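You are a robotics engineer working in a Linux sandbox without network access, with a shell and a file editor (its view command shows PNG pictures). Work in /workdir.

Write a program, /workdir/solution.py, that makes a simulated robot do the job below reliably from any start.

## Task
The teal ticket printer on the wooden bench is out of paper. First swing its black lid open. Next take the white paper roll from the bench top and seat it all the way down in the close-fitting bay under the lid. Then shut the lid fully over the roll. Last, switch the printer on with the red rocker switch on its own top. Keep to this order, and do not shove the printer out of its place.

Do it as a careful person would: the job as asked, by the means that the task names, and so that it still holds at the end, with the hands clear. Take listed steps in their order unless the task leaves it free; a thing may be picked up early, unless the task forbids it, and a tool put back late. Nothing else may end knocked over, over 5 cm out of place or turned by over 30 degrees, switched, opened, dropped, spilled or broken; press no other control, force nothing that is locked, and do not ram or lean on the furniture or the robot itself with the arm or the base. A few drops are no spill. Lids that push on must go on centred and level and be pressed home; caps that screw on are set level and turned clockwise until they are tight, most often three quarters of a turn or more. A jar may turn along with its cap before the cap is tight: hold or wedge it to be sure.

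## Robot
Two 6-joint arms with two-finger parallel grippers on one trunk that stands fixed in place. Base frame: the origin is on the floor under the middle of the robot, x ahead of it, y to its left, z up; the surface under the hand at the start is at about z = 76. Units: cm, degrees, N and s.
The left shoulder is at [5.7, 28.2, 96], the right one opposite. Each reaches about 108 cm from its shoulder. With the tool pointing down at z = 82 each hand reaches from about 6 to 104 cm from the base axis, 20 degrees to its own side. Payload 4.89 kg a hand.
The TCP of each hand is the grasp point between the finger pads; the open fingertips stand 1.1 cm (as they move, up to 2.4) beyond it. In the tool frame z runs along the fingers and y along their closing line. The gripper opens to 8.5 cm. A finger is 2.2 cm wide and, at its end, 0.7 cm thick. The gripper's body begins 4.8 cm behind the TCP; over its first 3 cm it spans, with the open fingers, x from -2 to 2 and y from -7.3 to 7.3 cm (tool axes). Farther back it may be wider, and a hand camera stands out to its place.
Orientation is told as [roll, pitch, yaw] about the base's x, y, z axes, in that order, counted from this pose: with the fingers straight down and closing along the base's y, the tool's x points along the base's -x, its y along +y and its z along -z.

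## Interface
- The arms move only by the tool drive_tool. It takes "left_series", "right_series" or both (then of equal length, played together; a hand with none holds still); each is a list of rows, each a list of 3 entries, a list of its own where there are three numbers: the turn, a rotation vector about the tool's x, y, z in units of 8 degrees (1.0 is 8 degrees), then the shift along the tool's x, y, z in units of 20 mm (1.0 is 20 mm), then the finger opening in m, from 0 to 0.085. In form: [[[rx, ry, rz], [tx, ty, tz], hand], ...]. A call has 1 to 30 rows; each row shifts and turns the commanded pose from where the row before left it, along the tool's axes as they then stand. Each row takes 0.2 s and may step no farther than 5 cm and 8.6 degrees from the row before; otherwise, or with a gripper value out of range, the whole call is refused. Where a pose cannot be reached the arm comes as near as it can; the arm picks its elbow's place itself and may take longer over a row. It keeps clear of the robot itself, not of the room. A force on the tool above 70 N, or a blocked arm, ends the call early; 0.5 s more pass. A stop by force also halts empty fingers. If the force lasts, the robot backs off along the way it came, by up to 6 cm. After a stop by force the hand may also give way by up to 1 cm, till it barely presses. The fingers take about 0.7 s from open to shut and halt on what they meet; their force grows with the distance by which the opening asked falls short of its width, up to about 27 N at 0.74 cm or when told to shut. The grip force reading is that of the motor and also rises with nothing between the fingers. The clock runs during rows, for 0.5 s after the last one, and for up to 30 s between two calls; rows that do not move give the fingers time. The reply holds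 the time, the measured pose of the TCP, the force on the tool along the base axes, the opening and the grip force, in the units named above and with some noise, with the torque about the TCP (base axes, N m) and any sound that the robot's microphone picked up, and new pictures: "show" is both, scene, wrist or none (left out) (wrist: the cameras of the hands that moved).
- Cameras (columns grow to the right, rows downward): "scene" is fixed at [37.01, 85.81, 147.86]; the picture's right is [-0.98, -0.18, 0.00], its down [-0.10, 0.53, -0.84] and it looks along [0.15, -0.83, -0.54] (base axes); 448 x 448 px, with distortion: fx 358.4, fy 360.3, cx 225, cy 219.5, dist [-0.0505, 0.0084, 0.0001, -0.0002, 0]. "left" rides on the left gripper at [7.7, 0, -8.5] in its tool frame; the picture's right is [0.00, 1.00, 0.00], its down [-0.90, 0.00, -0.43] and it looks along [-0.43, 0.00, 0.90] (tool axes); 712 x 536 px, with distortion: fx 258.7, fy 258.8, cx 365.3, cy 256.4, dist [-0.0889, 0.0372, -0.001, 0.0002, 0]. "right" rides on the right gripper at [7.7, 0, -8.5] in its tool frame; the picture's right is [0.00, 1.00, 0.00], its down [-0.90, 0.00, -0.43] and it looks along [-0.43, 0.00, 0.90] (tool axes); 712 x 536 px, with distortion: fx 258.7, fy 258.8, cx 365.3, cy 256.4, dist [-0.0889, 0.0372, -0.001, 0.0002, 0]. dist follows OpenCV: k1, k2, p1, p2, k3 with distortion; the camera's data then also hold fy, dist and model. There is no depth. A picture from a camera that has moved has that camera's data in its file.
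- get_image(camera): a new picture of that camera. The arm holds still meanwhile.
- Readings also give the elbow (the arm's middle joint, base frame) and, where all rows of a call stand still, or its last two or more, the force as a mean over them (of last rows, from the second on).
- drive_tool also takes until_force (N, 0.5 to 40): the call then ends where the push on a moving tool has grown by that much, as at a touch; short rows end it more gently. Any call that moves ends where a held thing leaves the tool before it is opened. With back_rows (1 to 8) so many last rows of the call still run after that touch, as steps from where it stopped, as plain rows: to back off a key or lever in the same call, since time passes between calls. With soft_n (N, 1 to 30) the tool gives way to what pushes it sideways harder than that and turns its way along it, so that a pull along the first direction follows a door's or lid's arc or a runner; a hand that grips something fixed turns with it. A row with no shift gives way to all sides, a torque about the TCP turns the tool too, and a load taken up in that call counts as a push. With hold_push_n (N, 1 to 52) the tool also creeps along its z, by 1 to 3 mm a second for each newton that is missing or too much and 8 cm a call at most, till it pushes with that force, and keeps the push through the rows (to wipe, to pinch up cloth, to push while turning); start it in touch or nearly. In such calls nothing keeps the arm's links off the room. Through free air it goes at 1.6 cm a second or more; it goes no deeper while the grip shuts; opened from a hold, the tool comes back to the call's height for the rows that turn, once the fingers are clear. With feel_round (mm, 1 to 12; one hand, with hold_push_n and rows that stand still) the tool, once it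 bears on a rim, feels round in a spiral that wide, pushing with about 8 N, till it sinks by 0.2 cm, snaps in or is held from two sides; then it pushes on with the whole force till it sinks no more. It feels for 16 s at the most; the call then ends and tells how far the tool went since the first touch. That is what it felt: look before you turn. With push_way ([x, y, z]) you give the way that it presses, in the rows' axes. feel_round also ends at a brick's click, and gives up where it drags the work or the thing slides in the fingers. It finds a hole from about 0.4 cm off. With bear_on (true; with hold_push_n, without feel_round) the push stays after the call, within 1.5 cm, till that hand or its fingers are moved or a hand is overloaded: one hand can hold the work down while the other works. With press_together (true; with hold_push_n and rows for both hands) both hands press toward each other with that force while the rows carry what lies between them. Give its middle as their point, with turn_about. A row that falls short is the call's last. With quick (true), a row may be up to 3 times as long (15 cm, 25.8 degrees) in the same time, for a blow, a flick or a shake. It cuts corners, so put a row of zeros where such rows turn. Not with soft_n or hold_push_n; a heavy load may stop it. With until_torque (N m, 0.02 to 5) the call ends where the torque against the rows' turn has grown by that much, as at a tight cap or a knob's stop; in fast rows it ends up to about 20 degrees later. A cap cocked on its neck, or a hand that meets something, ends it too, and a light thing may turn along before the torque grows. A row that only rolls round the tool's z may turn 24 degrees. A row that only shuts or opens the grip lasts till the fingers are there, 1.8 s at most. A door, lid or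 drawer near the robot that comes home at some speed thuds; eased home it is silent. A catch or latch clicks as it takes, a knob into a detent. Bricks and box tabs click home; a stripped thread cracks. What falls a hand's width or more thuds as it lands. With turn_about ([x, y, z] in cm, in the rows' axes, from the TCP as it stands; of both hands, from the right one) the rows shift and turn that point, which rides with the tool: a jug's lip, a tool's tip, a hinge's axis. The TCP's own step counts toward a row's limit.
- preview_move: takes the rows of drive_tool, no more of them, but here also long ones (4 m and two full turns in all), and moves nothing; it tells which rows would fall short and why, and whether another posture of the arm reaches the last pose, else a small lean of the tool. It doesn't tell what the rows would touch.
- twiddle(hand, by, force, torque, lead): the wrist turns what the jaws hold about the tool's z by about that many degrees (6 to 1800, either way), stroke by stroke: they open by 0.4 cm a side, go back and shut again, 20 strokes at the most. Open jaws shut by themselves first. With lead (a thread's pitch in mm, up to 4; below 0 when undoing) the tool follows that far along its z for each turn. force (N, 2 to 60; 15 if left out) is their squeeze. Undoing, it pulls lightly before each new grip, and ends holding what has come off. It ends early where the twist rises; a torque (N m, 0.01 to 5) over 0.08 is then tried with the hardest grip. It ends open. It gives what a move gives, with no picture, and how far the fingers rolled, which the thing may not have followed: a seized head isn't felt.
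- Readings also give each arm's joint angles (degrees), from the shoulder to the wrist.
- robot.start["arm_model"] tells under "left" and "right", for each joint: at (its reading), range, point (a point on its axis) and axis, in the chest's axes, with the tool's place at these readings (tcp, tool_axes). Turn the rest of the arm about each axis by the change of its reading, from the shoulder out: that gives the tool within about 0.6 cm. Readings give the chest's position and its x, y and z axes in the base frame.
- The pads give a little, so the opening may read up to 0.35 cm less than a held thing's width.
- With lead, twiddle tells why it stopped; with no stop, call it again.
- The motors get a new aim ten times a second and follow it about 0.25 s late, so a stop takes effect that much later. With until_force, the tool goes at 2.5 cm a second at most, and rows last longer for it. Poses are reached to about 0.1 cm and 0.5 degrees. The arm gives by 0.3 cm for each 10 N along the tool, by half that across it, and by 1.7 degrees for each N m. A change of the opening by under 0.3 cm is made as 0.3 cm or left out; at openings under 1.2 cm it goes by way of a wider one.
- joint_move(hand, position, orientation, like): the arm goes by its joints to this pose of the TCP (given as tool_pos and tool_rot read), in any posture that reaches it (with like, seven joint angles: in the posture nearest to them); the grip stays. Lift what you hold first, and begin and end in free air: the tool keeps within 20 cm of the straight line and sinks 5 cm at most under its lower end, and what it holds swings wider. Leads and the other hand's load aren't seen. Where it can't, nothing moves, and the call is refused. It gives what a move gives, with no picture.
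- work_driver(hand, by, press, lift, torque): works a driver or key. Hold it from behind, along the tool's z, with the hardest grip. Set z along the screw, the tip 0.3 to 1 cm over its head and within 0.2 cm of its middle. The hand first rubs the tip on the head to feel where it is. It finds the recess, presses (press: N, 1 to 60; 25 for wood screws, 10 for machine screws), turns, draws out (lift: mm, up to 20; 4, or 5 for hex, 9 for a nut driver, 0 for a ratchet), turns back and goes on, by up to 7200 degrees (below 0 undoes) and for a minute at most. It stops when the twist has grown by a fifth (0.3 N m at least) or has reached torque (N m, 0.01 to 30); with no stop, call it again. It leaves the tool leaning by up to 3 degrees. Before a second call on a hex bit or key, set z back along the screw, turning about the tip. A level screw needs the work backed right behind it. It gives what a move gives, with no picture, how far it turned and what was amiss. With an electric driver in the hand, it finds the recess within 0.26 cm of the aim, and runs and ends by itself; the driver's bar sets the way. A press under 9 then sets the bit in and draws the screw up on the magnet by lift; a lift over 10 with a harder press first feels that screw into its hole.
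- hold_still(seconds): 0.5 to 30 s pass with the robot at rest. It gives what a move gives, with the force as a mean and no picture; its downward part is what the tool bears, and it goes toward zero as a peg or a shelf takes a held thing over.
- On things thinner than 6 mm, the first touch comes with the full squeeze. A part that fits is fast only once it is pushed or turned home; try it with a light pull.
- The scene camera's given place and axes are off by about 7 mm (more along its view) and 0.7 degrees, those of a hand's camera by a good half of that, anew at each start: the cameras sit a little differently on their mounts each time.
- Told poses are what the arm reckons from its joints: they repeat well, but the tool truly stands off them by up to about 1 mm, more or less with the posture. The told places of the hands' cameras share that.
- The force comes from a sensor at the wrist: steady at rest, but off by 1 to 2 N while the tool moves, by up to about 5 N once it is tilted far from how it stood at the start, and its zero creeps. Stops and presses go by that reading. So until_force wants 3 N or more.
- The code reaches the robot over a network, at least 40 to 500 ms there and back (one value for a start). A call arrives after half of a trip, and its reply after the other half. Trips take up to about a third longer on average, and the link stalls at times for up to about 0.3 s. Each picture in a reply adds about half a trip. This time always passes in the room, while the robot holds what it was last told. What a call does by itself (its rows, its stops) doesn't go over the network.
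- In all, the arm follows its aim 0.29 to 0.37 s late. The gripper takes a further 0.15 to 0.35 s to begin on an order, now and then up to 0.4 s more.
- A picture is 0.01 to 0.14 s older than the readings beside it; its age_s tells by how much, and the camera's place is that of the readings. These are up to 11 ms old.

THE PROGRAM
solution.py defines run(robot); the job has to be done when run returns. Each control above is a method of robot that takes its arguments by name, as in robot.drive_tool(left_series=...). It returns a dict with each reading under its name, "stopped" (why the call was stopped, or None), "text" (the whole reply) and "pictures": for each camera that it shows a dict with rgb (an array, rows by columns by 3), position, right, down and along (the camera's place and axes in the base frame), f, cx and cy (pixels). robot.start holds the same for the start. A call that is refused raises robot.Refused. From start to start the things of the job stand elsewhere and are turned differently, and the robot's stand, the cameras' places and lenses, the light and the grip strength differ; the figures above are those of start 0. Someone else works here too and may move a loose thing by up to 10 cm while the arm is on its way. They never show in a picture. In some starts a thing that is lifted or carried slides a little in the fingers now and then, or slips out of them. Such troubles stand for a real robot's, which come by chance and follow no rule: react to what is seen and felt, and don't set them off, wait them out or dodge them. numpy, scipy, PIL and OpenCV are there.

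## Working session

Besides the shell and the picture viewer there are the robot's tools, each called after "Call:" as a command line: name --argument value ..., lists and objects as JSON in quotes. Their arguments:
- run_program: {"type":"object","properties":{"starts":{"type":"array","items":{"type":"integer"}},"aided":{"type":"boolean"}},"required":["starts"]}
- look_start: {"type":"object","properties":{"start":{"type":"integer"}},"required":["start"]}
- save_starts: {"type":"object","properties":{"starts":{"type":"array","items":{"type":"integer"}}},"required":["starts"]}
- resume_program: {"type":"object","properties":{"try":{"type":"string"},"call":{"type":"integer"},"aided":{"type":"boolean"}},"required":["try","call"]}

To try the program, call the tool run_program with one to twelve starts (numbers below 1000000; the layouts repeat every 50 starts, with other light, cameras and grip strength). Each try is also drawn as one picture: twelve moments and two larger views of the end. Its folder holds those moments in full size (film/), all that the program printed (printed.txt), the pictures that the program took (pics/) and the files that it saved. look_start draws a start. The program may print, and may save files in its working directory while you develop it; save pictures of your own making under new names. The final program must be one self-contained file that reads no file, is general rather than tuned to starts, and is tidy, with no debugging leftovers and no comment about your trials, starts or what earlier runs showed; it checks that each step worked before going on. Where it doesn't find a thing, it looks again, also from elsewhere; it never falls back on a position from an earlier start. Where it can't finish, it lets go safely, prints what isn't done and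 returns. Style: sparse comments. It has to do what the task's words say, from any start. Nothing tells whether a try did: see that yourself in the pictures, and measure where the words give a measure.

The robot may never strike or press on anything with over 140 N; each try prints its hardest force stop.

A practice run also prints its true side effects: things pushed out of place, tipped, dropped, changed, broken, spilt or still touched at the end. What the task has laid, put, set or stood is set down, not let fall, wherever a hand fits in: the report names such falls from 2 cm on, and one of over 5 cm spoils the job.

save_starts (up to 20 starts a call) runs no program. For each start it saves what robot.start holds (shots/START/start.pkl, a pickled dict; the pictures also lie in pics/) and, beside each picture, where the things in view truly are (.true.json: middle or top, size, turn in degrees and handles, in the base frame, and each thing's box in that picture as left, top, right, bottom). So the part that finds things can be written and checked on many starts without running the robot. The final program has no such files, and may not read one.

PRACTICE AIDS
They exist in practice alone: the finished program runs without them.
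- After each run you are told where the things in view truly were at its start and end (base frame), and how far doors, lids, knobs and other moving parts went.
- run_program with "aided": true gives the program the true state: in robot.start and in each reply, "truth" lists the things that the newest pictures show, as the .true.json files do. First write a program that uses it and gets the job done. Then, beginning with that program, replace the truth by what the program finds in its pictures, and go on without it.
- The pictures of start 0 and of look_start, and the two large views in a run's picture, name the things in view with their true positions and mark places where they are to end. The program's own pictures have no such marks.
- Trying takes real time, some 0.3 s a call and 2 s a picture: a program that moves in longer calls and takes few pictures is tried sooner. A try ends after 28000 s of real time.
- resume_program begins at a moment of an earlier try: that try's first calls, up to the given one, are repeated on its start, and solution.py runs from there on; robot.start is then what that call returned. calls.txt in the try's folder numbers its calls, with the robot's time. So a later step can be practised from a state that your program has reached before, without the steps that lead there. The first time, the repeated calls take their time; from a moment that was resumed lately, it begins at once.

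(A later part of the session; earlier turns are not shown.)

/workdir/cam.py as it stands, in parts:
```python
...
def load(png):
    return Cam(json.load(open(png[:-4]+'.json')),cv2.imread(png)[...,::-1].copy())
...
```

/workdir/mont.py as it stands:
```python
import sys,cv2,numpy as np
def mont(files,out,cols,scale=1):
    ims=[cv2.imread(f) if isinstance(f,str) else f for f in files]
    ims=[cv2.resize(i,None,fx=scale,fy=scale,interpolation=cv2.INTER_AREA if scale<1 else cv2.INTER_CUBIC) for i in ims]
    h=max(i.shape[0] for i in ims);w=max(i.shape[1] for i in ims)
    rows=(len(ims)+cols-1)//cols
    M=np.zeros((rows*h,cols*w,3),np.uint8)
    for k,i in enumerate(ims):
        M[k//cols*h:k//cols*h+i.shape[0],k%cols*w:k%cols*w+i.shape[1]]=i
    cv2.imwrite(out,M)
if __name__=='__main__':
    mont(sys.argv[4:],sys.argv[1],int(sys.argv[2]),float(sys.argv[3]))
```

View /workdir/v/m.png

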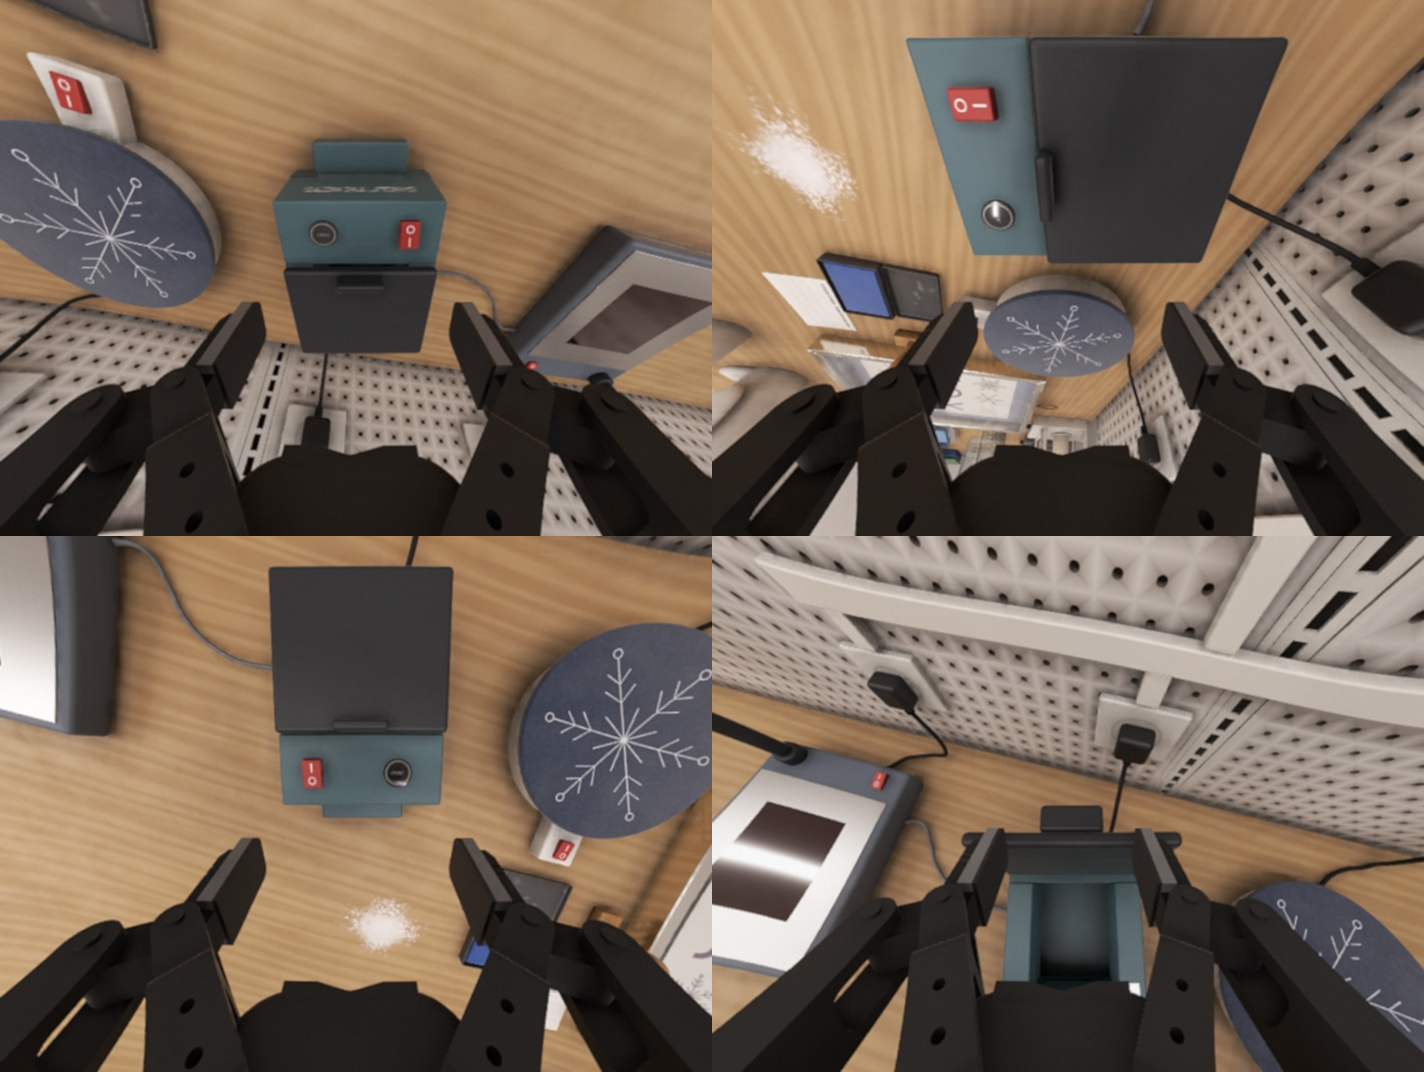

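```bash
cd /workdir && python3 mont.py v/m.png 2 1.5 start0/pics/000_scene.png start0/pics/000_left.png; cat runs/009_start15/printed.txt | cut -c1-230 | sed -n 60,200p
```

```text
     ['stops so far: 1, the hardest at 91 N']
[E] t=89.0 p=[91.77, 5.79, 98.25] r=[0.6, -24.8, -75.3] F=[0.2, 0.1, 0.8] M=[0.02, 0.04, -0.01] w=8.53 g=0.1 err=[-0.08 -0.2  -0.15] stop=False
     ['stops so far: 1, the hardest at 91 N']
      T ticket roll [93.5, 9.3, 80.6] None 0
      T printer lid [101.0, 11.5, 91.5] 100.0 None
[pre] t=93.9 p=[99.19, 10.7, 101.53] r=[-0.5, 45.3, -165.5] F=[1.8, 1.1, 0.0] M=[-0.11, 0.2, -0.07] w=6.0 g=0.1 err=[-0.1  -0.39 -0.05] stop=False
     ['stops so far: 1, the hardest at 91 N']
[at] t=96.4 p=[101.51, 11.32, 99.27] r=[-0.3, 45.4, -165.3] F=[1.9, 1.3, 1.4] M=[-0.12, 0.13, -0.05] w=6.0 g=0.1 err=[0. 0. 0.] stop=True
     ['stops so far: 1, the hardest at 91 N', "stopped in row 9 (left hand): the force on the tool changed by as much as was asked; the commanded pose now lies on the row's line, as far along as the tool got"]
[jaws] t=98.5 p=[101.41, 11.17, 99.57] r=[-0.1, 45.7, -165.2] F=[3.8, -1.8, 6.3] M=[-0.12, 0.0, -0.09] w=0.0 g=22.1 err=[-0.1  -0.15  0.3 ] stop=False
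     ['stops so far: 1, the hardest at 91 N']
[phi70] t=101.2 p=[96.97, 10.12, 99.6] r=[0.8, 31.0, -164.7] F=[-1.5, -5.9, 17.3] M=[-0.26, 0.15, -0.09] w=0.0 g=21.7 err=[-0.31 -0.43  1.01] stop=False
     ['stops so far: 1, the hardest at 91 N']
[phi40] t=104.5 p=[92.07, 8.93, 96.46] r=[0.0, 14.9, -165.4] F=[0.5, 0.2, 0.5] M=[-0.05, 0.09, -0.01] w=0.0 g=26.0 err=[0. 0. 0.] stop=True
     ['stops so far: 1, the hardest at 91 N', 'stopped in row 9 (left hand): the held thing left the tool; the commanded pose is now the measured one']
[phi4] t=107.2 p=[89.04, 8.38, 90.22] r=[0.1, 15.2, -165.3] F=[2.2, 1.4, 8.5] M=[-0.1, 0.08, -0.03] w=0.0 g=22.4 err=[0.13 0.07 0.48] stop=False
     ['heard: click', 'stops so far: 1, the hardest at 91 N']
[jaws] t=109.5 p=[89.02, 8.38, 90.21] r=[0.1, 15.2, -165.2] F=[0.9, 0.7, 0.0] M=[-0.08, 0.13, -0.02] w=6.0 g=0.0 err=[0.11 0.07 0.47] stop=False
     ['stops so far: 1, the hardest at 91 N']
[F] t=110.8 p=[82.41, 6.68, 96.25] r=[0.0, 15.2, -165.3] F=[0.9, 0.4, -0.6] M=[-0.05, 0.1, -0.02] w=6.0 g=0.1 err=[ 0.03  0.12 -0.15] stop=False
     ['stops so far: 1, the hardest at 91 N']
      T printer lid [94.3, 9.5, 85.4] -0.0 None
[] t=112.2 p=[91.03, 8.85, 91.95] r=[0.1, 14.8, -165.1] F=[0.9, 0.0, 0.0] M=[0.01, 0.1, 0.0] w=0.0 g=25.6 err=[ 0.01 -0.03 -0.05] stop=False
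     ['stops so far: 1, the hardest at 91 N']
[] t=113.1 p=[91.05, 8.89, 89.96] r=[0.1, 15.0, -165.1] F=[1.1, 0.4, 0.5] M=[-0.07, 0.18, -0.01] w=0.0 g=25.7 err=[ 0.03  0.01 -0.04] stop=False
     ['stops so far: 1, the hardest at 91 N']
[touch] t=115.8 p=[91.04, 8.86, 88.46] r=[0.1, 15.0, -165.1] F=[-0.8, 0.7, 1.2] M=[-0.07, 0.0, -0.04] w=0.0 g=22.8 err=[0. 0. 0.] stop=True
     ['stops so far: 1, the hardest at 91 N', "stopped in row 10 (left hand): the force on the tool changed by as much as was asked; the commanded pose now lies on the row's line, as far along as the tool got"]
   lid at [-9.48 -0.02  0.46]
[push] t=116.7 p=[91.04, 8.86, 88.45] r=[0.1, 15.0, -165.1] F=[-0.3, 0.9, 3.3] M=[-0.06, 0.02, -0.04] w=0.0 g=22.3 err=[0.   0.   0.24] stop=False
     ['stops so far: 1, the hardest at 91 N']
   lid at [-9.48 -0.02  0.45]
[push] t=117.6 p=[91.04, 8.86, 88.45] r=[0.2, 15.1, -165.1] F=[-1.2, 1.1, 8.2] M=[-0.04, 0.06, -0.03] w=0.0 g=21.9 err=[0.   0.   0.49] stop=False
     ['stops so far: 1, the hardest at 91 N']
   lid at [-9.48 -0.03  0.45]
[push] t=118.5 p=[91.04, 8.86, 88.44] r=[0.3, 15.1, -165.1] F=[-3.0, -0.1, 10.9] M=[-0.09, 0.08, -0.03] w=0.0 g=22.0 err=[0.   0.   0.73] stop=False
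     ['stops so far: 1, the hardest at 91 N']
   lid at [-9.48 -0.03  0.44]
[push] t=119.4 p=[91.03, 8.86, 88.44] r=[0.3, 15.2, -165.1] F=[-2.3, 2.0, 15.6] M=[-0.07, 0.12, -0.06] w=0.0 g=22.0 err=[-0.01  0.    0.98] stop=False
     ['stops so far: 1, the hardest at 91 N']
   lid at [-9.49 -0.03  0.44]
[push] t=120.3 p=[91.03, 8.86, 88.43] r=[0.4, 15.2, -165.0] F=[-3.8, 0.6, 19.1] M=[-0.11, 0.18, -0.03] w=0.0 g=22.0 err=[-0.01  0.    1.22] stop=False
     ['stops so far: 1, the hardest at 91 N']
   lid at [-9.49 -0.03  0.43]
[push] t=121.3 p=[91.03, 8.86, 88.43] r=[0.4, 15.3, -165.0] F=[-4.8, 0.8, 23.9] M=[-0.08, 0.17, -0.02] w=0.0 g=22.4 err=[-0.01  0.    1.47] stop=False
     ['stops so far: 1, the hardest at 91 N']
   lid at [-9.48 -0.03  0.42]
[] t=122.4 p=[91.09, 8.93, 93.97] r=[0.1, 15.0, -165.1] F=[0.4, 0.1, -0.4] M=[-0.01, 0.04, -0.02] w=0.0 g=25.9 err=[ 0.07  0.05 -0.03] stop=False
     ['stops so far: 1, the hardest at 91 N']
[] t=125.7 p=[86.29, 7.58, 96.34] r=[-0.2, -20.2, -74.8] F=[0.9, -0.6, 0.6] M=[0.09, 0.12, -0.04] w=0.0 g=25.8 err=[ 0.04 -0.02 -0.06] stop=False
     ['stops so far: 1, the hardest at 91 N']
[G] t=129.0 p=[84.62, 11.29, 93.03] r=[-0.2, -30.1, 15.2] F=[1.1, 1.3, -0.2] M=[-0.16, 0.12, -0.08] w=0.0 g=25.7 err=[ 0.03 -0.    0.  ] stop=False
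     ['stops so far: 1, the hardest at 91 N']
      T printer lid [94.3, 9.5, 85.4] -0.0 None
      T printer switch [84.5, 10.6, 85.0] 9.0 None
[] t=130.0 p=[84.6, 11.29, 89.02] r=[-0.1, -30.0, 15.0] F=[1.0, 0.3, 0.1] M=[-0.03, 0.14, 0.0] w=0.0 g=25.8 err=[ 0.01 -0.   -0.01] stop=False
     ['stops so far: 1, the hardest at 91 N']
[touch] t=132.1 p=[84.62, 11.28, 88.07] r=[0.0, -29.8, 15.0] F=[0.7, 1.2, 0.5] M=[-0.14, 0.12, -0.07] w=0.0 g=22.3 err=[0. 0. 0.] stop=True
     ['stops so far: 1, the hardest at 91 N', "stopped in row 7 (left hand): the force on the tool changed by as much as was asked; the commanded pose now lies on the row's line, as far along as the tool got"]
   sw at [-14.38   3.98   0.04]
[push] t=133.0 p=[84.62, 11.28, 88.06] r=[-0.1, -29.9, 15.0] F=[1.4, 1.4, 2.2] M=[-0.15, 0.1, -0.07] w=0.0 g=22.2 err=[0.   0.   0.14] stop=False
     ['stops so far: 1, the hardest at 91 N']
   sw at [-14.38   3.97   0.03]
[push] t=133.9 p=[84.62, 11.28, 88.06] r=[-0.1, -30.0, 15.1] F=[1.0, 1.8, 5.4] M=[-0.13, 0.1, -0.08] w=0.0 g=22.0 err=[0.   0.   0.29] stop=False
     ['stops so far: 1, the hardest at 91 N']
   sw at [-14.37   3.98   0.03]
[push] t=134.8 p=[84.61, 11.28, 88.05] r=[-0.1, -30.2, 15.1] F=[1.0, 1.7, 7.0] M=[-0.09, 0.12, -0.06] w=0.0 g=22.0 err=[-0.01  0.    0.43] stop=False
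     ['stops so far: 1, the hardest at 91 N']
   sw at [-14.37   3.98   0.02]
[push] t=135.7 p=[84.61, 11.28, 88.05] r=[-0.1, -30.3, 15.1] F=[0.6, 2.1, 10.5] M=[-0.11, 0.16, -0.07] w=0.0 g=22.0 err=[-0.01  0.    0.58] stop=False
     ['stops so far: 1, the hardest at 91 N']
   sw at [-14.37   3.98   0.02]
[push] t=136.6 p=[84.61, 11.28, 88.04] r=[-0.2, -30.4, 15.1] F=[0.3, 2.2, 11.9] M=[-0.09, 0.13, -0.07] w=0.0 g=22.0 err=[-0.01  0.    0.72] stop=False
     ['stops so far: 1, the hardest at 91 N']
   sw at [-1.436e+01  3.970e+00  1.000e-02]
[push] t=137.5 p=[84.69, 11.31, 87.87] r=[-0.2, -30.6, 15.2] F=[3.0, 2.1, 11.9] M=[-0.05, 0.04, -0.04] w=0.0 g=22.4 err=[0.07 0.03 0.7 ] stop=False
     ['heard: click', 'stops so far: 1, the hardest at 91 N']
   sw at [-14.27   3.98  -0.16]
[H] t=139.5 p=[84.62, 11.39, 93.0] r=[-0.1, -30.0, 15.1] F=[0.9, 1.1, 0.2] M=[-0.15, 0.12, -0.08] w=0.0 g=26.3 err=[ 0.03  0.1  -0.03] stop=False
     ['stops so far: 1, the hardest at 91 N']
      T printer switch [84.5, 10.6, 85.0] -9.0 None
[I] t=141.4 p=[83.38, 6.88, 96.43] r=[-0.1, -9.8, 15.2] F=[0.5, 0.0, 0.1] M=[0.0, 0.06, -0.01] w=8.53 g=0.0 err=[0.03 0.06 0.03] stop=False
     ['stops so far: 1, the hardest at 91 N']
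```

View /workdir/v/m.png

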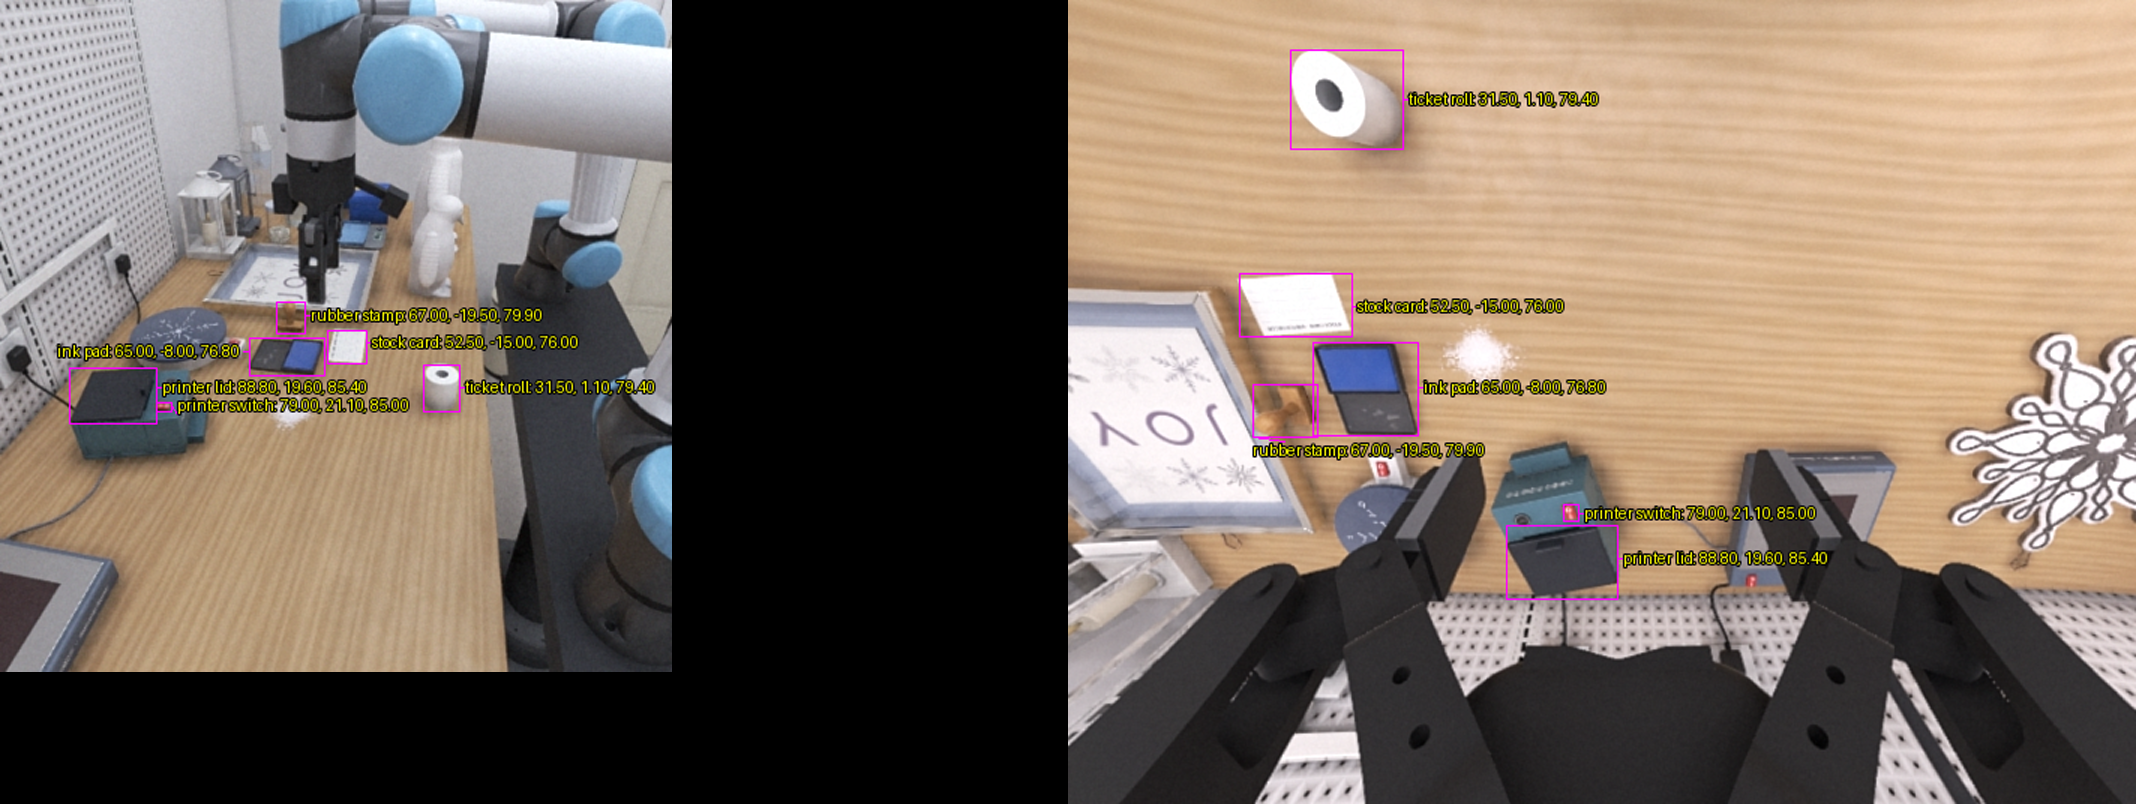

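```bash
cd /workdir && cat > tab2.py <<'E'
import json,glob,numpy as np
for s in range(40):
    T={}
    for f in glob.glob(f'shots/{s}/pics/*.true.json'):
        for t in json.load(open(f))['things']: T[t['name']]=t
    pv=np.array(T['printer lid']['pivot']) if 'printer lid' in T else np.zeros(3)
    r=T.get('ticket roll'); off=pv-np.array([94.8,21.2,85.4])
    c=np.array(r['centre']) if r else np.zeros(3)
    pen=np.array([34.1,-45,0])+off
    print(s,pv[:2],'roll',c[:2],'bench',(c-off)[:2].round(1),'pen->roll',(c-pen)[:2].round(1), [k for k in T if k not in('printer lid','ticket roll','printer switch','rubber stamp','stock card','ink pad','small glitter penguin','turntable switch','print key','framed joy sign')])
E
python3 tab2.py; python3 - <<'E'
import pickle
s=pickle.load(open('/workdir/shots/0/start.pkl','rb'));print(s.keys());print(s['arm_model']['left'])
E
```

```text
0 [94.8 21.2] roll [31.5  1.1] bench [31.5  1.1] pen->roll [-2.6 46.1] []
1 [94.8 21.2] roll [29.6 -3.4] bench [29.6 -3.4] pen->roll [-4.5 41.6] []
2 [94.8 16.2] roll [ 32.9 -13.5] bench [32.9 -8.5] pen->roll [-1.2 36.5] []
3 [94.8 26.2] roll [ 27.8 -27. ] bench [ 27.8 -32. ] pen->roll [-6.3 13. ] []
4 [99.8 16.2] roll [ 30.5 -12.2] bench [25.5 -7.2] pen->roll [-8.6 37.8] []
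5 [94.8 11.2] roll [ 31.5 -12.8] bench [31.5 -2.8] pen->roll [-2.6 42.2] []
6 [94.8 21.2] roll [40.6  2.4] bench [40.6  2.4] pen->roll [ 6.5 47.4] ['price checker']
7 [94.8 21.2] roll [ 38.1 -28.5] bench [ 38.1 -28.5] pen->roll [ 4.  16.5] []
8 [94.8 16.2] roll [ 28.4 -15.9] bench [ 28.4 -10.9] pen->roll [-5.7 34.1] []
9 [94.8 16.2] roll [46.3 -7. ] bench [46.3 -2. ] pen->roll [12.2 43. ] ['turntable plate', 'display turntable']
10 [94.8 21.2] roll [ 40.2 -15.5] bench [ 40.2 -15.5] pen->roll [ 6.1 29.5] []
11 [94.8 16.2] roll [51.  -6.6] bench [51.  -1.6] pen->roll [16.9 43.4] []
12 [94.8 16.2] roll [27.4 -5.8] bench [27.4 -0.8] pen->roll [-6.7 44.2] ['printer roll bay']
13 [94.8 11.2] roll [ 34.3 -41.6] bench [ 34.3 -31.6] pen->roll [ 0.2 13.4] []
14 [94.8 16.2] roll [ 37.1 -15. ] bench [ 37.1 -10. ] pen->roll [ 3. 35.] []
15 [99.8 11.2] roll [ 41.4 -35.5] bench [ 36.4 -25.5] pen->roll [ 2.3 19.5] []
16 [99.8 16.2] roll [ 42.9 -18. ] bench [ 37.9 -13. ] pen->roll [ 3.8 32. ] ['ticket printer']
17 [94.8 21.2] roll [29.  -1.9] bench [29.  -1.9] pen->roll [-5.1 43.1] []
18 [99.8 21.2] roll [ 39.9 -18.6] bench [ 34.9 -18.6] pen->roll [ 0.8 26.4] []
19 [94.8 21.2] roll [38.3  3.2] bench [38.3  3.2] pen->roll [ 4.2 48.2] ['price checker']
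20 [94.8 16.2] roll [ 40.9 -30.1] bench [ 40.9 -25.1] pen->roll [ 6.8 19.9] ['ticket printer', 'turntable plate']
21 [94.8 16.2] roll [ 29.9 -18.6] bench [ 29.9 -13.6] pen->roll [-4.2 31.4] ['printer roll bay']
22 [94.8 16.2] roll [27.9 -7.9] bench [27.9 -2.9] pen->roll [-6.2 42.1] ['printer roll bay']
23 [99.8 11.2] roll [ 45.4 -37.4] bench [ 40.4 -27.4] pen->roll [ 6.3 17.6] []
24 [99.8 16.2] roll [ 34.7 -36.9] bench [ 29.7 -31.9] pen->roll [-4.4 13.1] []
25 [99.8 21.2] roll [47.5  5.4] bench [42.5  5.4] pen->roll [ 8.4 50.4] []
26 [99.8 11.2] roll [43.4 -7.9] bench [38.4  2.1] pen->roll [ 4.3 47.1] []
27 [99.8 11.2] roll [ 39.1 -29.7] bench [ 34.1 -19.7] pen->roll [ 0.  25.3] []
28 [99.8 21.2] roll [ 47.5 -19.8] bench [ 42.5 -19.8] pen->roll [ 8.4 25.2] []
29 [94.8 21.2] roll [ 40.5 -21.7] bench [ 40.5 -21.7] pen->roll [ 6.4 23.3] []
30 [94.8 21.2] roll [ 34.6 -23.5] bench [ 34.6 -23.5] pen->roll [ 0.5 21.5] []
31 [94.8 16.2] roll [45.4 -9.1] bench [45.4 -4.1] pen->roll [11.3 40.9] []
32 [94.8 16.2] roll [30.1 -9.1] bench [30.1 -4.1] pen->roll [-4.  40.9] []
33 [94.8 26.2] roll [ 27.7 -24.7] bench [ 27.7 -29.7] pen->roll [-6.4 15.3] []
34 [94.8 21.2] roll [25.  -6.6] bench [25.  -6.6] pen->roll [-9.1 38.4] []
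35 [94.8 16.2] roll [ 31.6 -33.3] bench [ 31.6 -28.3] pen->roll [-2.5 16.7] ['turntable plate', 'display turntable']
36 [99.8 11.2] roll [ 34.1 -11.5] bench [29.1 -1.5] pen->roll [-5.  43.5] []
37 [99.8 16.2] roll [ 46.  -28.8] bench [ 41.  -23.8] pen->roll [ 6.9 21.2] []
38 [99.8 16.2] roll [ 36.6 -24.7] bench [ 31.6 -19.7] pen->roll [-2.5 25.3] []
39 [94.8 16.2] roll [ 27.2 -19.9] bench [ 27.2 -14.9] pen->roll [-6.9 30.1] ['turntable plate']
dict_keys(['stopped', 'text', 't', 'left_tool_pos', 'left_tool_rot', 'left_wrist_force', 'left_moment', 'left_grip_width', 'left_finger_force', 'left_joint angles', 'left_elbow', 'right_tool_pos', 'right_tool_rot', 'right_wrist_force', 'right_moment', 'right_grip_width', 'right_finger_force', 'right_joint angles', 'right_elbow', 'chest position', 'chest axes', 'pictures', 'arm_model'])
{'at': [1.32, -8.15, 0.0, 94.77, 86.64, 89.99, 1.33], 'range': [[-170.0, 170.0], [-95.0, 112.0], [0.0, 0.0], [2.0, 164.0], [-66.0, 273.0], [-170.0, 170.0], [-175.0, 175.0]], 'point': [[6.0, 42.0, 0.0], [5.68, 28.2, 0.0], [5.68, 28.2, 0.0], [-0.04, 41.44, 42.07], [39.09, 40.54, 44.38], [38.79, 27.84, 44.38], [48.79, 27.61, 34.38]], 'axis': [[0.0, 0.0, -1.0], [0.023, 0.9997, 0.0], [0.0, 0.0, 0.0], [0.023, 0.9997, 0.0], [-0.023, -0.9997, 0.0], [0.9997, -0.023, 0.0003], [-0.0003, 0.0002, 1.0]], 'slides': [False, False, False, False, False, False, False], 'tcp': [48.8, 27.61, 20.18], 'tool_axes': [[-1.0, -0.0001, -0.0003], [-0.0001, 1.0, -0.0002], [0.0003, -0.0002, -1.0]]}
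```

```bash
cd /workdir && python3 mont.py v/m.png 3 0.9 runs/009_start15/pics/0{34,36,37,41,43,48}_left.png; cat runs/009_start15/printed.txt | cut -c1-230 | sed -n 1,58p | grep -v "stops so far"
```

```text
[A] t=2.7 p=[83.33, 6.76, 96.38] r=[0.3, -9.8, 15.0] F=[0.6, 0.3, -0.1] M=[-0.05, 0.07, -0.01] w=8.53 g=0.1 err=[-0.02 -0.06 -0.02] stop=False
[B] t=6.1 p=[90.84, 5.74, 94.39] r=[0.1, -14.9, -75.0] F=[0.3, -0.3, 0.9] M=[0.03, 0.04, -0.01] w=8.53 g=0.2 err=[-0.05  0.01 -0.01] stop=False
[C] t=9.4 p=[82.36, 6.57, 96.34] r=[0.0, 14.7, -165.0] F=[0.5, 0.1, 0.4] M=[-0.01, 0.08, 0.0] w=8.53 g=0.0 err=[-0.02  0.01 -0.06] stop=False
[a] t=11.2 p=[87.75, 8.05, 92.72] r=[-0.1, 14.8, -165.0] F=[0.1, -0.1, 0.0] M=[0.02, 0.04, -0.01] w=6.04 g=0.0 err=[-0.01  0.05 -0.08] stop=False
[b] t=13.5 p=[88.78, 8.29, 88.83] r=[-0.1, 14.8, -165.0] F=[0.5, 0.3, -0.2] M=[-0.04, 0.07, -0.02] w=6.04 g=0.0 err=[ 0.02  0.02 -0.11] stop=False
[r0] t=16.5 p=[78.71, -0.43, 94.8] r=[-0.1, -54.7, 55.1] F=[-0.5, 0.5, -1.5] M=[0.17, -0.18, -0.1] w=0.0 g=25.5 err=[-0.06  0.01 -0.01] stop=False
[r1] t=18.4 p=[83.42, 6.29, 88.12] r=[0.0, -54.9, 55.0] F=[-0.5, -0.5, -1.2] M=[0.21, -0.15, -0.02] w=0.0 g=26.1 err=[-0.05  0.01  0.04] stop=False
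[r2] t=20.3 p=[83.48, 6.27, 86.99] r=[0.0, -54.9, 55.0] F=[0.1, -0.1, -0.4] M=[0.19, -0.11, -0.01] w=0.0 g=22.0 err=[0. 0. 0.] stop=True
     ["stopped in row 6 (right hand): the force on the tool changed by as much as was asked; the commanded pose now lies on the row's line, as far along as the tool got"]
[press] t=22.0 p=[83.43, 6.24, 86.95] r=[-0.9, -56.3, 55.8] F=[-1.9, 0.0, 24.4] M=[0.39, -0.27, -0.11] w=0.0 g=22.2 err=[-0.05 -0.03 -0.04] stop=False
[jaws] t=24.3 p=[88.69, 8.24, 88.96] r=[0.0, 15.0, -165.0] F=[0.6, -2.7, 0.3] M=[-0.19, -0.07, -0.04] w=4.0 g=31.8 err=[-0.07 -0.03  0.02] stop=False
[pop2] t=25.4 p=[88.7, 8.24, 88.98] r=[-0.1, 14.7, -165.0] F=[-1.7, -1.7, -5.8] M=[-0.32, -0.03, -0.05] w=4.0 g=32.1 err=[-0.13 -0.05 -0.36] stop=False
[pop3] t=26.3 p=[88.82, 8.25, 89.68] r=[0.0, 14.8, -164.9] F=[0.7, -1.1, -0.6] M=[0.01, 0.08, 0.05] w=4.0 g=31.9 err=[-0.05 -0.05  0.14] stop=False
[pop4] t=27.2 p=[88.83, 8.26, 89.72] r=[0.0, 14.6, -164.9] F=[-1.3, -0.7, -1.4] M=[-0.3, 0.14, -0.19] w=4.0 g=31.8 err=[-0.08 -0.05 -0.02] stop=False
[pop5] t=28.1 p=[88.87, 8.26, 89.86] r=[0.0, 14.6, -164.9] F=[-2.3, -0.9, -1.4] M=[-0.39, 0.05, -0.2] w=4.0 g=31.9 err=[-0.09 -0.06 -0.08] stop=False
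[pop6] t=29.1 p=[88.92, 8.28, 90.09] r=[0.0, 14.6, -164.9] F=[-0.8, -0.8, -2.4] M=[-0.31, 0.18, -0.05] w=4.0 g=31.2 err=[-0.09 -0.06 -0.05] stop=False
[pop8] t=30.2 p=[89.03, 8.32, 90.54] r=[0.0, 14.6, -164.9] F=[-0.4, -1.5, -1.7] M=[0.04, 0.23, 0.06] w=4.0 g=31.3 err=[-0.08 -0.04  0.01] stop=False
[pop10] t=31.3 p=[89.14, 8.36, 90.91] r=[0.0, 14.6, -164.9] F=[-0.2, -1.4, -1.6] M=[0.23, 0.24, 0.12] w=4.0 g=31.6 err=[-0.09 -0.04 -0.01] stop=False
[phi40] t=33.8 p=[92.39, 9.24, 96.03] r=[0.1, 14.5, -164.9] F=[-2.6, -2.1, -0.1] M=[-0.2, 0.26, 0.08] w=4.0 g=31.6 err=[-0.1  -0.03  0.09] stop=False
[phi70] t=36.3 p=[97.19, 10.52, 98.51] r=[-0.1, 29.7, -165.0] F=[-1.4, -1.3, -2.3] M=[-0.29, 0.31, 0.03] w=4.0 g=31.3 err=[-0.09 -0.03 -0.08] stop=False
[phi98] t=39.0 p=[102.23, 11.9, 98.43] r=[0.2, 44.3, -164.9] F=[-0.9, -1.9, 0.8] M=[-0.18, 0.5, -0.04] w=4.0 g=31.8 err=[-0.1  -0.01  0.26] stop=False
[jaws] t=40.7 p=[102.28, 11.93, 98.28] r=[-0.1, 44.8, -165.1] F=[1.7, 2.2, 2.6] M=[-0.25, 0.12, -0.09] w=6.08 g=0.5 err=[-0.05  0.02  0.11] stop=False
[back] t=42.7 p=[98.99, 11.04, 101.6] r=[-0.3, 44.8, -165.2] F=[1.5, 1.2, 0.1] M=[-0.13, 0.16, -0.09] w=6.08 g=0.1 err=[ 0.07  0.05 -0.11] stop=False
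      T printer lid [100.5, 11.4, 91.5] 96.0 None
[] t=43.7 p=[83.51, 6.21, 89.44] r=[-0.1, -55.2, 55.2] F=[0.0, -0.1, -2.0] M=[0.25, -0.16, -0.03] w=0.0 g=25.9 err=[ 0.03 -0.06 -1.55] stop=False
[park] t=49.4 p=[44.85, -54.78, 132.15] r=[0.1, 0.0, -0.2] F=[0.6, 0.1, -0.1] M=[0.0, 0.09, 0.0] w=0.0 g=25.8 err=[-0.15  0.22  0.15] stop=False
[D] t=52.6 p=[95.22, 8.54, 99.93] r=[15.3, 9.6, -117.4] F=[1.0, 0.8, 0.0] M=[-0.1, 0.13, -0.06] w=8.53 g=0.1 err=[3.37 2.55 1.53] stop=False
     ['left hand out of reach, approached as far as the arm can: row 8 (row 8: joint 3 at its end (1 is at the shoulder); short by 0.3 cm and 4.0 degrees)']
      T printer lid [100.5, 11.4, 91.5] 96.0 None
[roll0] t=56.8 p=[38.1, 22.69, 76.7] r=[20.7, 6.9, -109.0] F=[9.9, -1.1, 14.7] M=[-0.06, 0.52, -0.02] w=8.08 g=0.0 err=[  0.4   50.09 -24.23] stop=False
      T ticket roll [41.4, -35.5, 79.4] None 0
[roll1] t=57.9 p=[38.08, 22.69, 76.93] r=[19.5, 6.2, -108.9] F=[3.0, -4.3, 14.7] M=[-0.02, 0.49, 0.07] w=8.16 g=0.0 err=[0. 0. 0.] stop=True
      T ticket roll [41.4, -35.5, 79.4] None 0
[roll2] t=61.8 p=[39.85, -32.77, 87.38] r=[0.9, -24.6, -65.9] F=[1.0, 0.6, 1.5] M=[-0.01, 0.18, -0.08] w=8.53 g=0.0 err=[-0.31  0.01 -0.86] stop=False
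      T ticket roll [41.4, -35.5, 79.4] None 0
[down] t=65.0 p=[40.99, -35.04, 81.94] r=[0.5, -24.8, -65.7] F=[1.1, -0.8, 1.6] M=[0.17, 0.19, -0.03] w=8.53 g=0.0 err=[-0.22  0.05 -0.86] stop=False
      T ticket roll [41.4, -35.5, 79.4] None 0
[jaws] t=67.0 p=[41.02, -35.02, 81.99] r=[0.5, -24.8, -65.7] F=[0.5, 0.0, 1.8] M=[0.09, 0.14, -0.04] w=6.28 g=32.0 err=[-0.19  0.07 -0.81] stop=False
[lift] t=68.3 p=[41.05, -35.01, 84.96] r=[0.5, -24.8, -65.7] F=[0.9, -0.1, -1.0] M=[0.04, 0.12, -0.05] w=6.28 g=31.6 err=[-0.16  0.08 -0.84] stop=False
      T ticket roll [41.3, -35.5, 82.4] None 0
[front] t=72.5 p=[70.66, 3.44, 85.49] r=[0.6, -24.8, -75.4] F=[0.7, -1.1, -1.0] M=[0.16, 0.1, -0.01] w=6.28 g=31.8 err=[-0.13 -0.02 -0.31] stop=False
      T ticket roll [70.8, 2.9, 82.9] None 0
[over] t=76.3 p=[93.11, 9.8, 92.59] r=[0.6, -24.8, -75.4] F=[0.2, -0.3, -0.2] M=[0.08, 0.03, -0.02] w=6.28 g=31.4 err=[-0.17 -0.15 -0.11] stop=False
      T ticket roll [93.3, 9.2, 90.0] None 0
[seat] t=81.1 p=[93.23, 9.79, 83.17] r=[0.7, -24.9, -75.4] F=[-0.6, -0.6, 4.2] M=[0.19, 0.13, -0.01] w=6.28 g=32.0 err=[-0.05 -0.16  0.17] stop=False
      T ticket roll [93.4, 9.2, 80.6] None 0
   seat at [-6.69  0.31 -2.23]
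[jaws] t=83.3 p=[93.08, 9.68, 83.09] r=[0.7, -24.8, -75.3] F=[-3.4, -2.5, 0.2] M=[0.12, 0.05, 0.03] w=6.84 g=0.0 err=[-0.2  -0.27  0.09] stop=False
      T ticket roll [93.4, 9.3, 80.6] None 0
```

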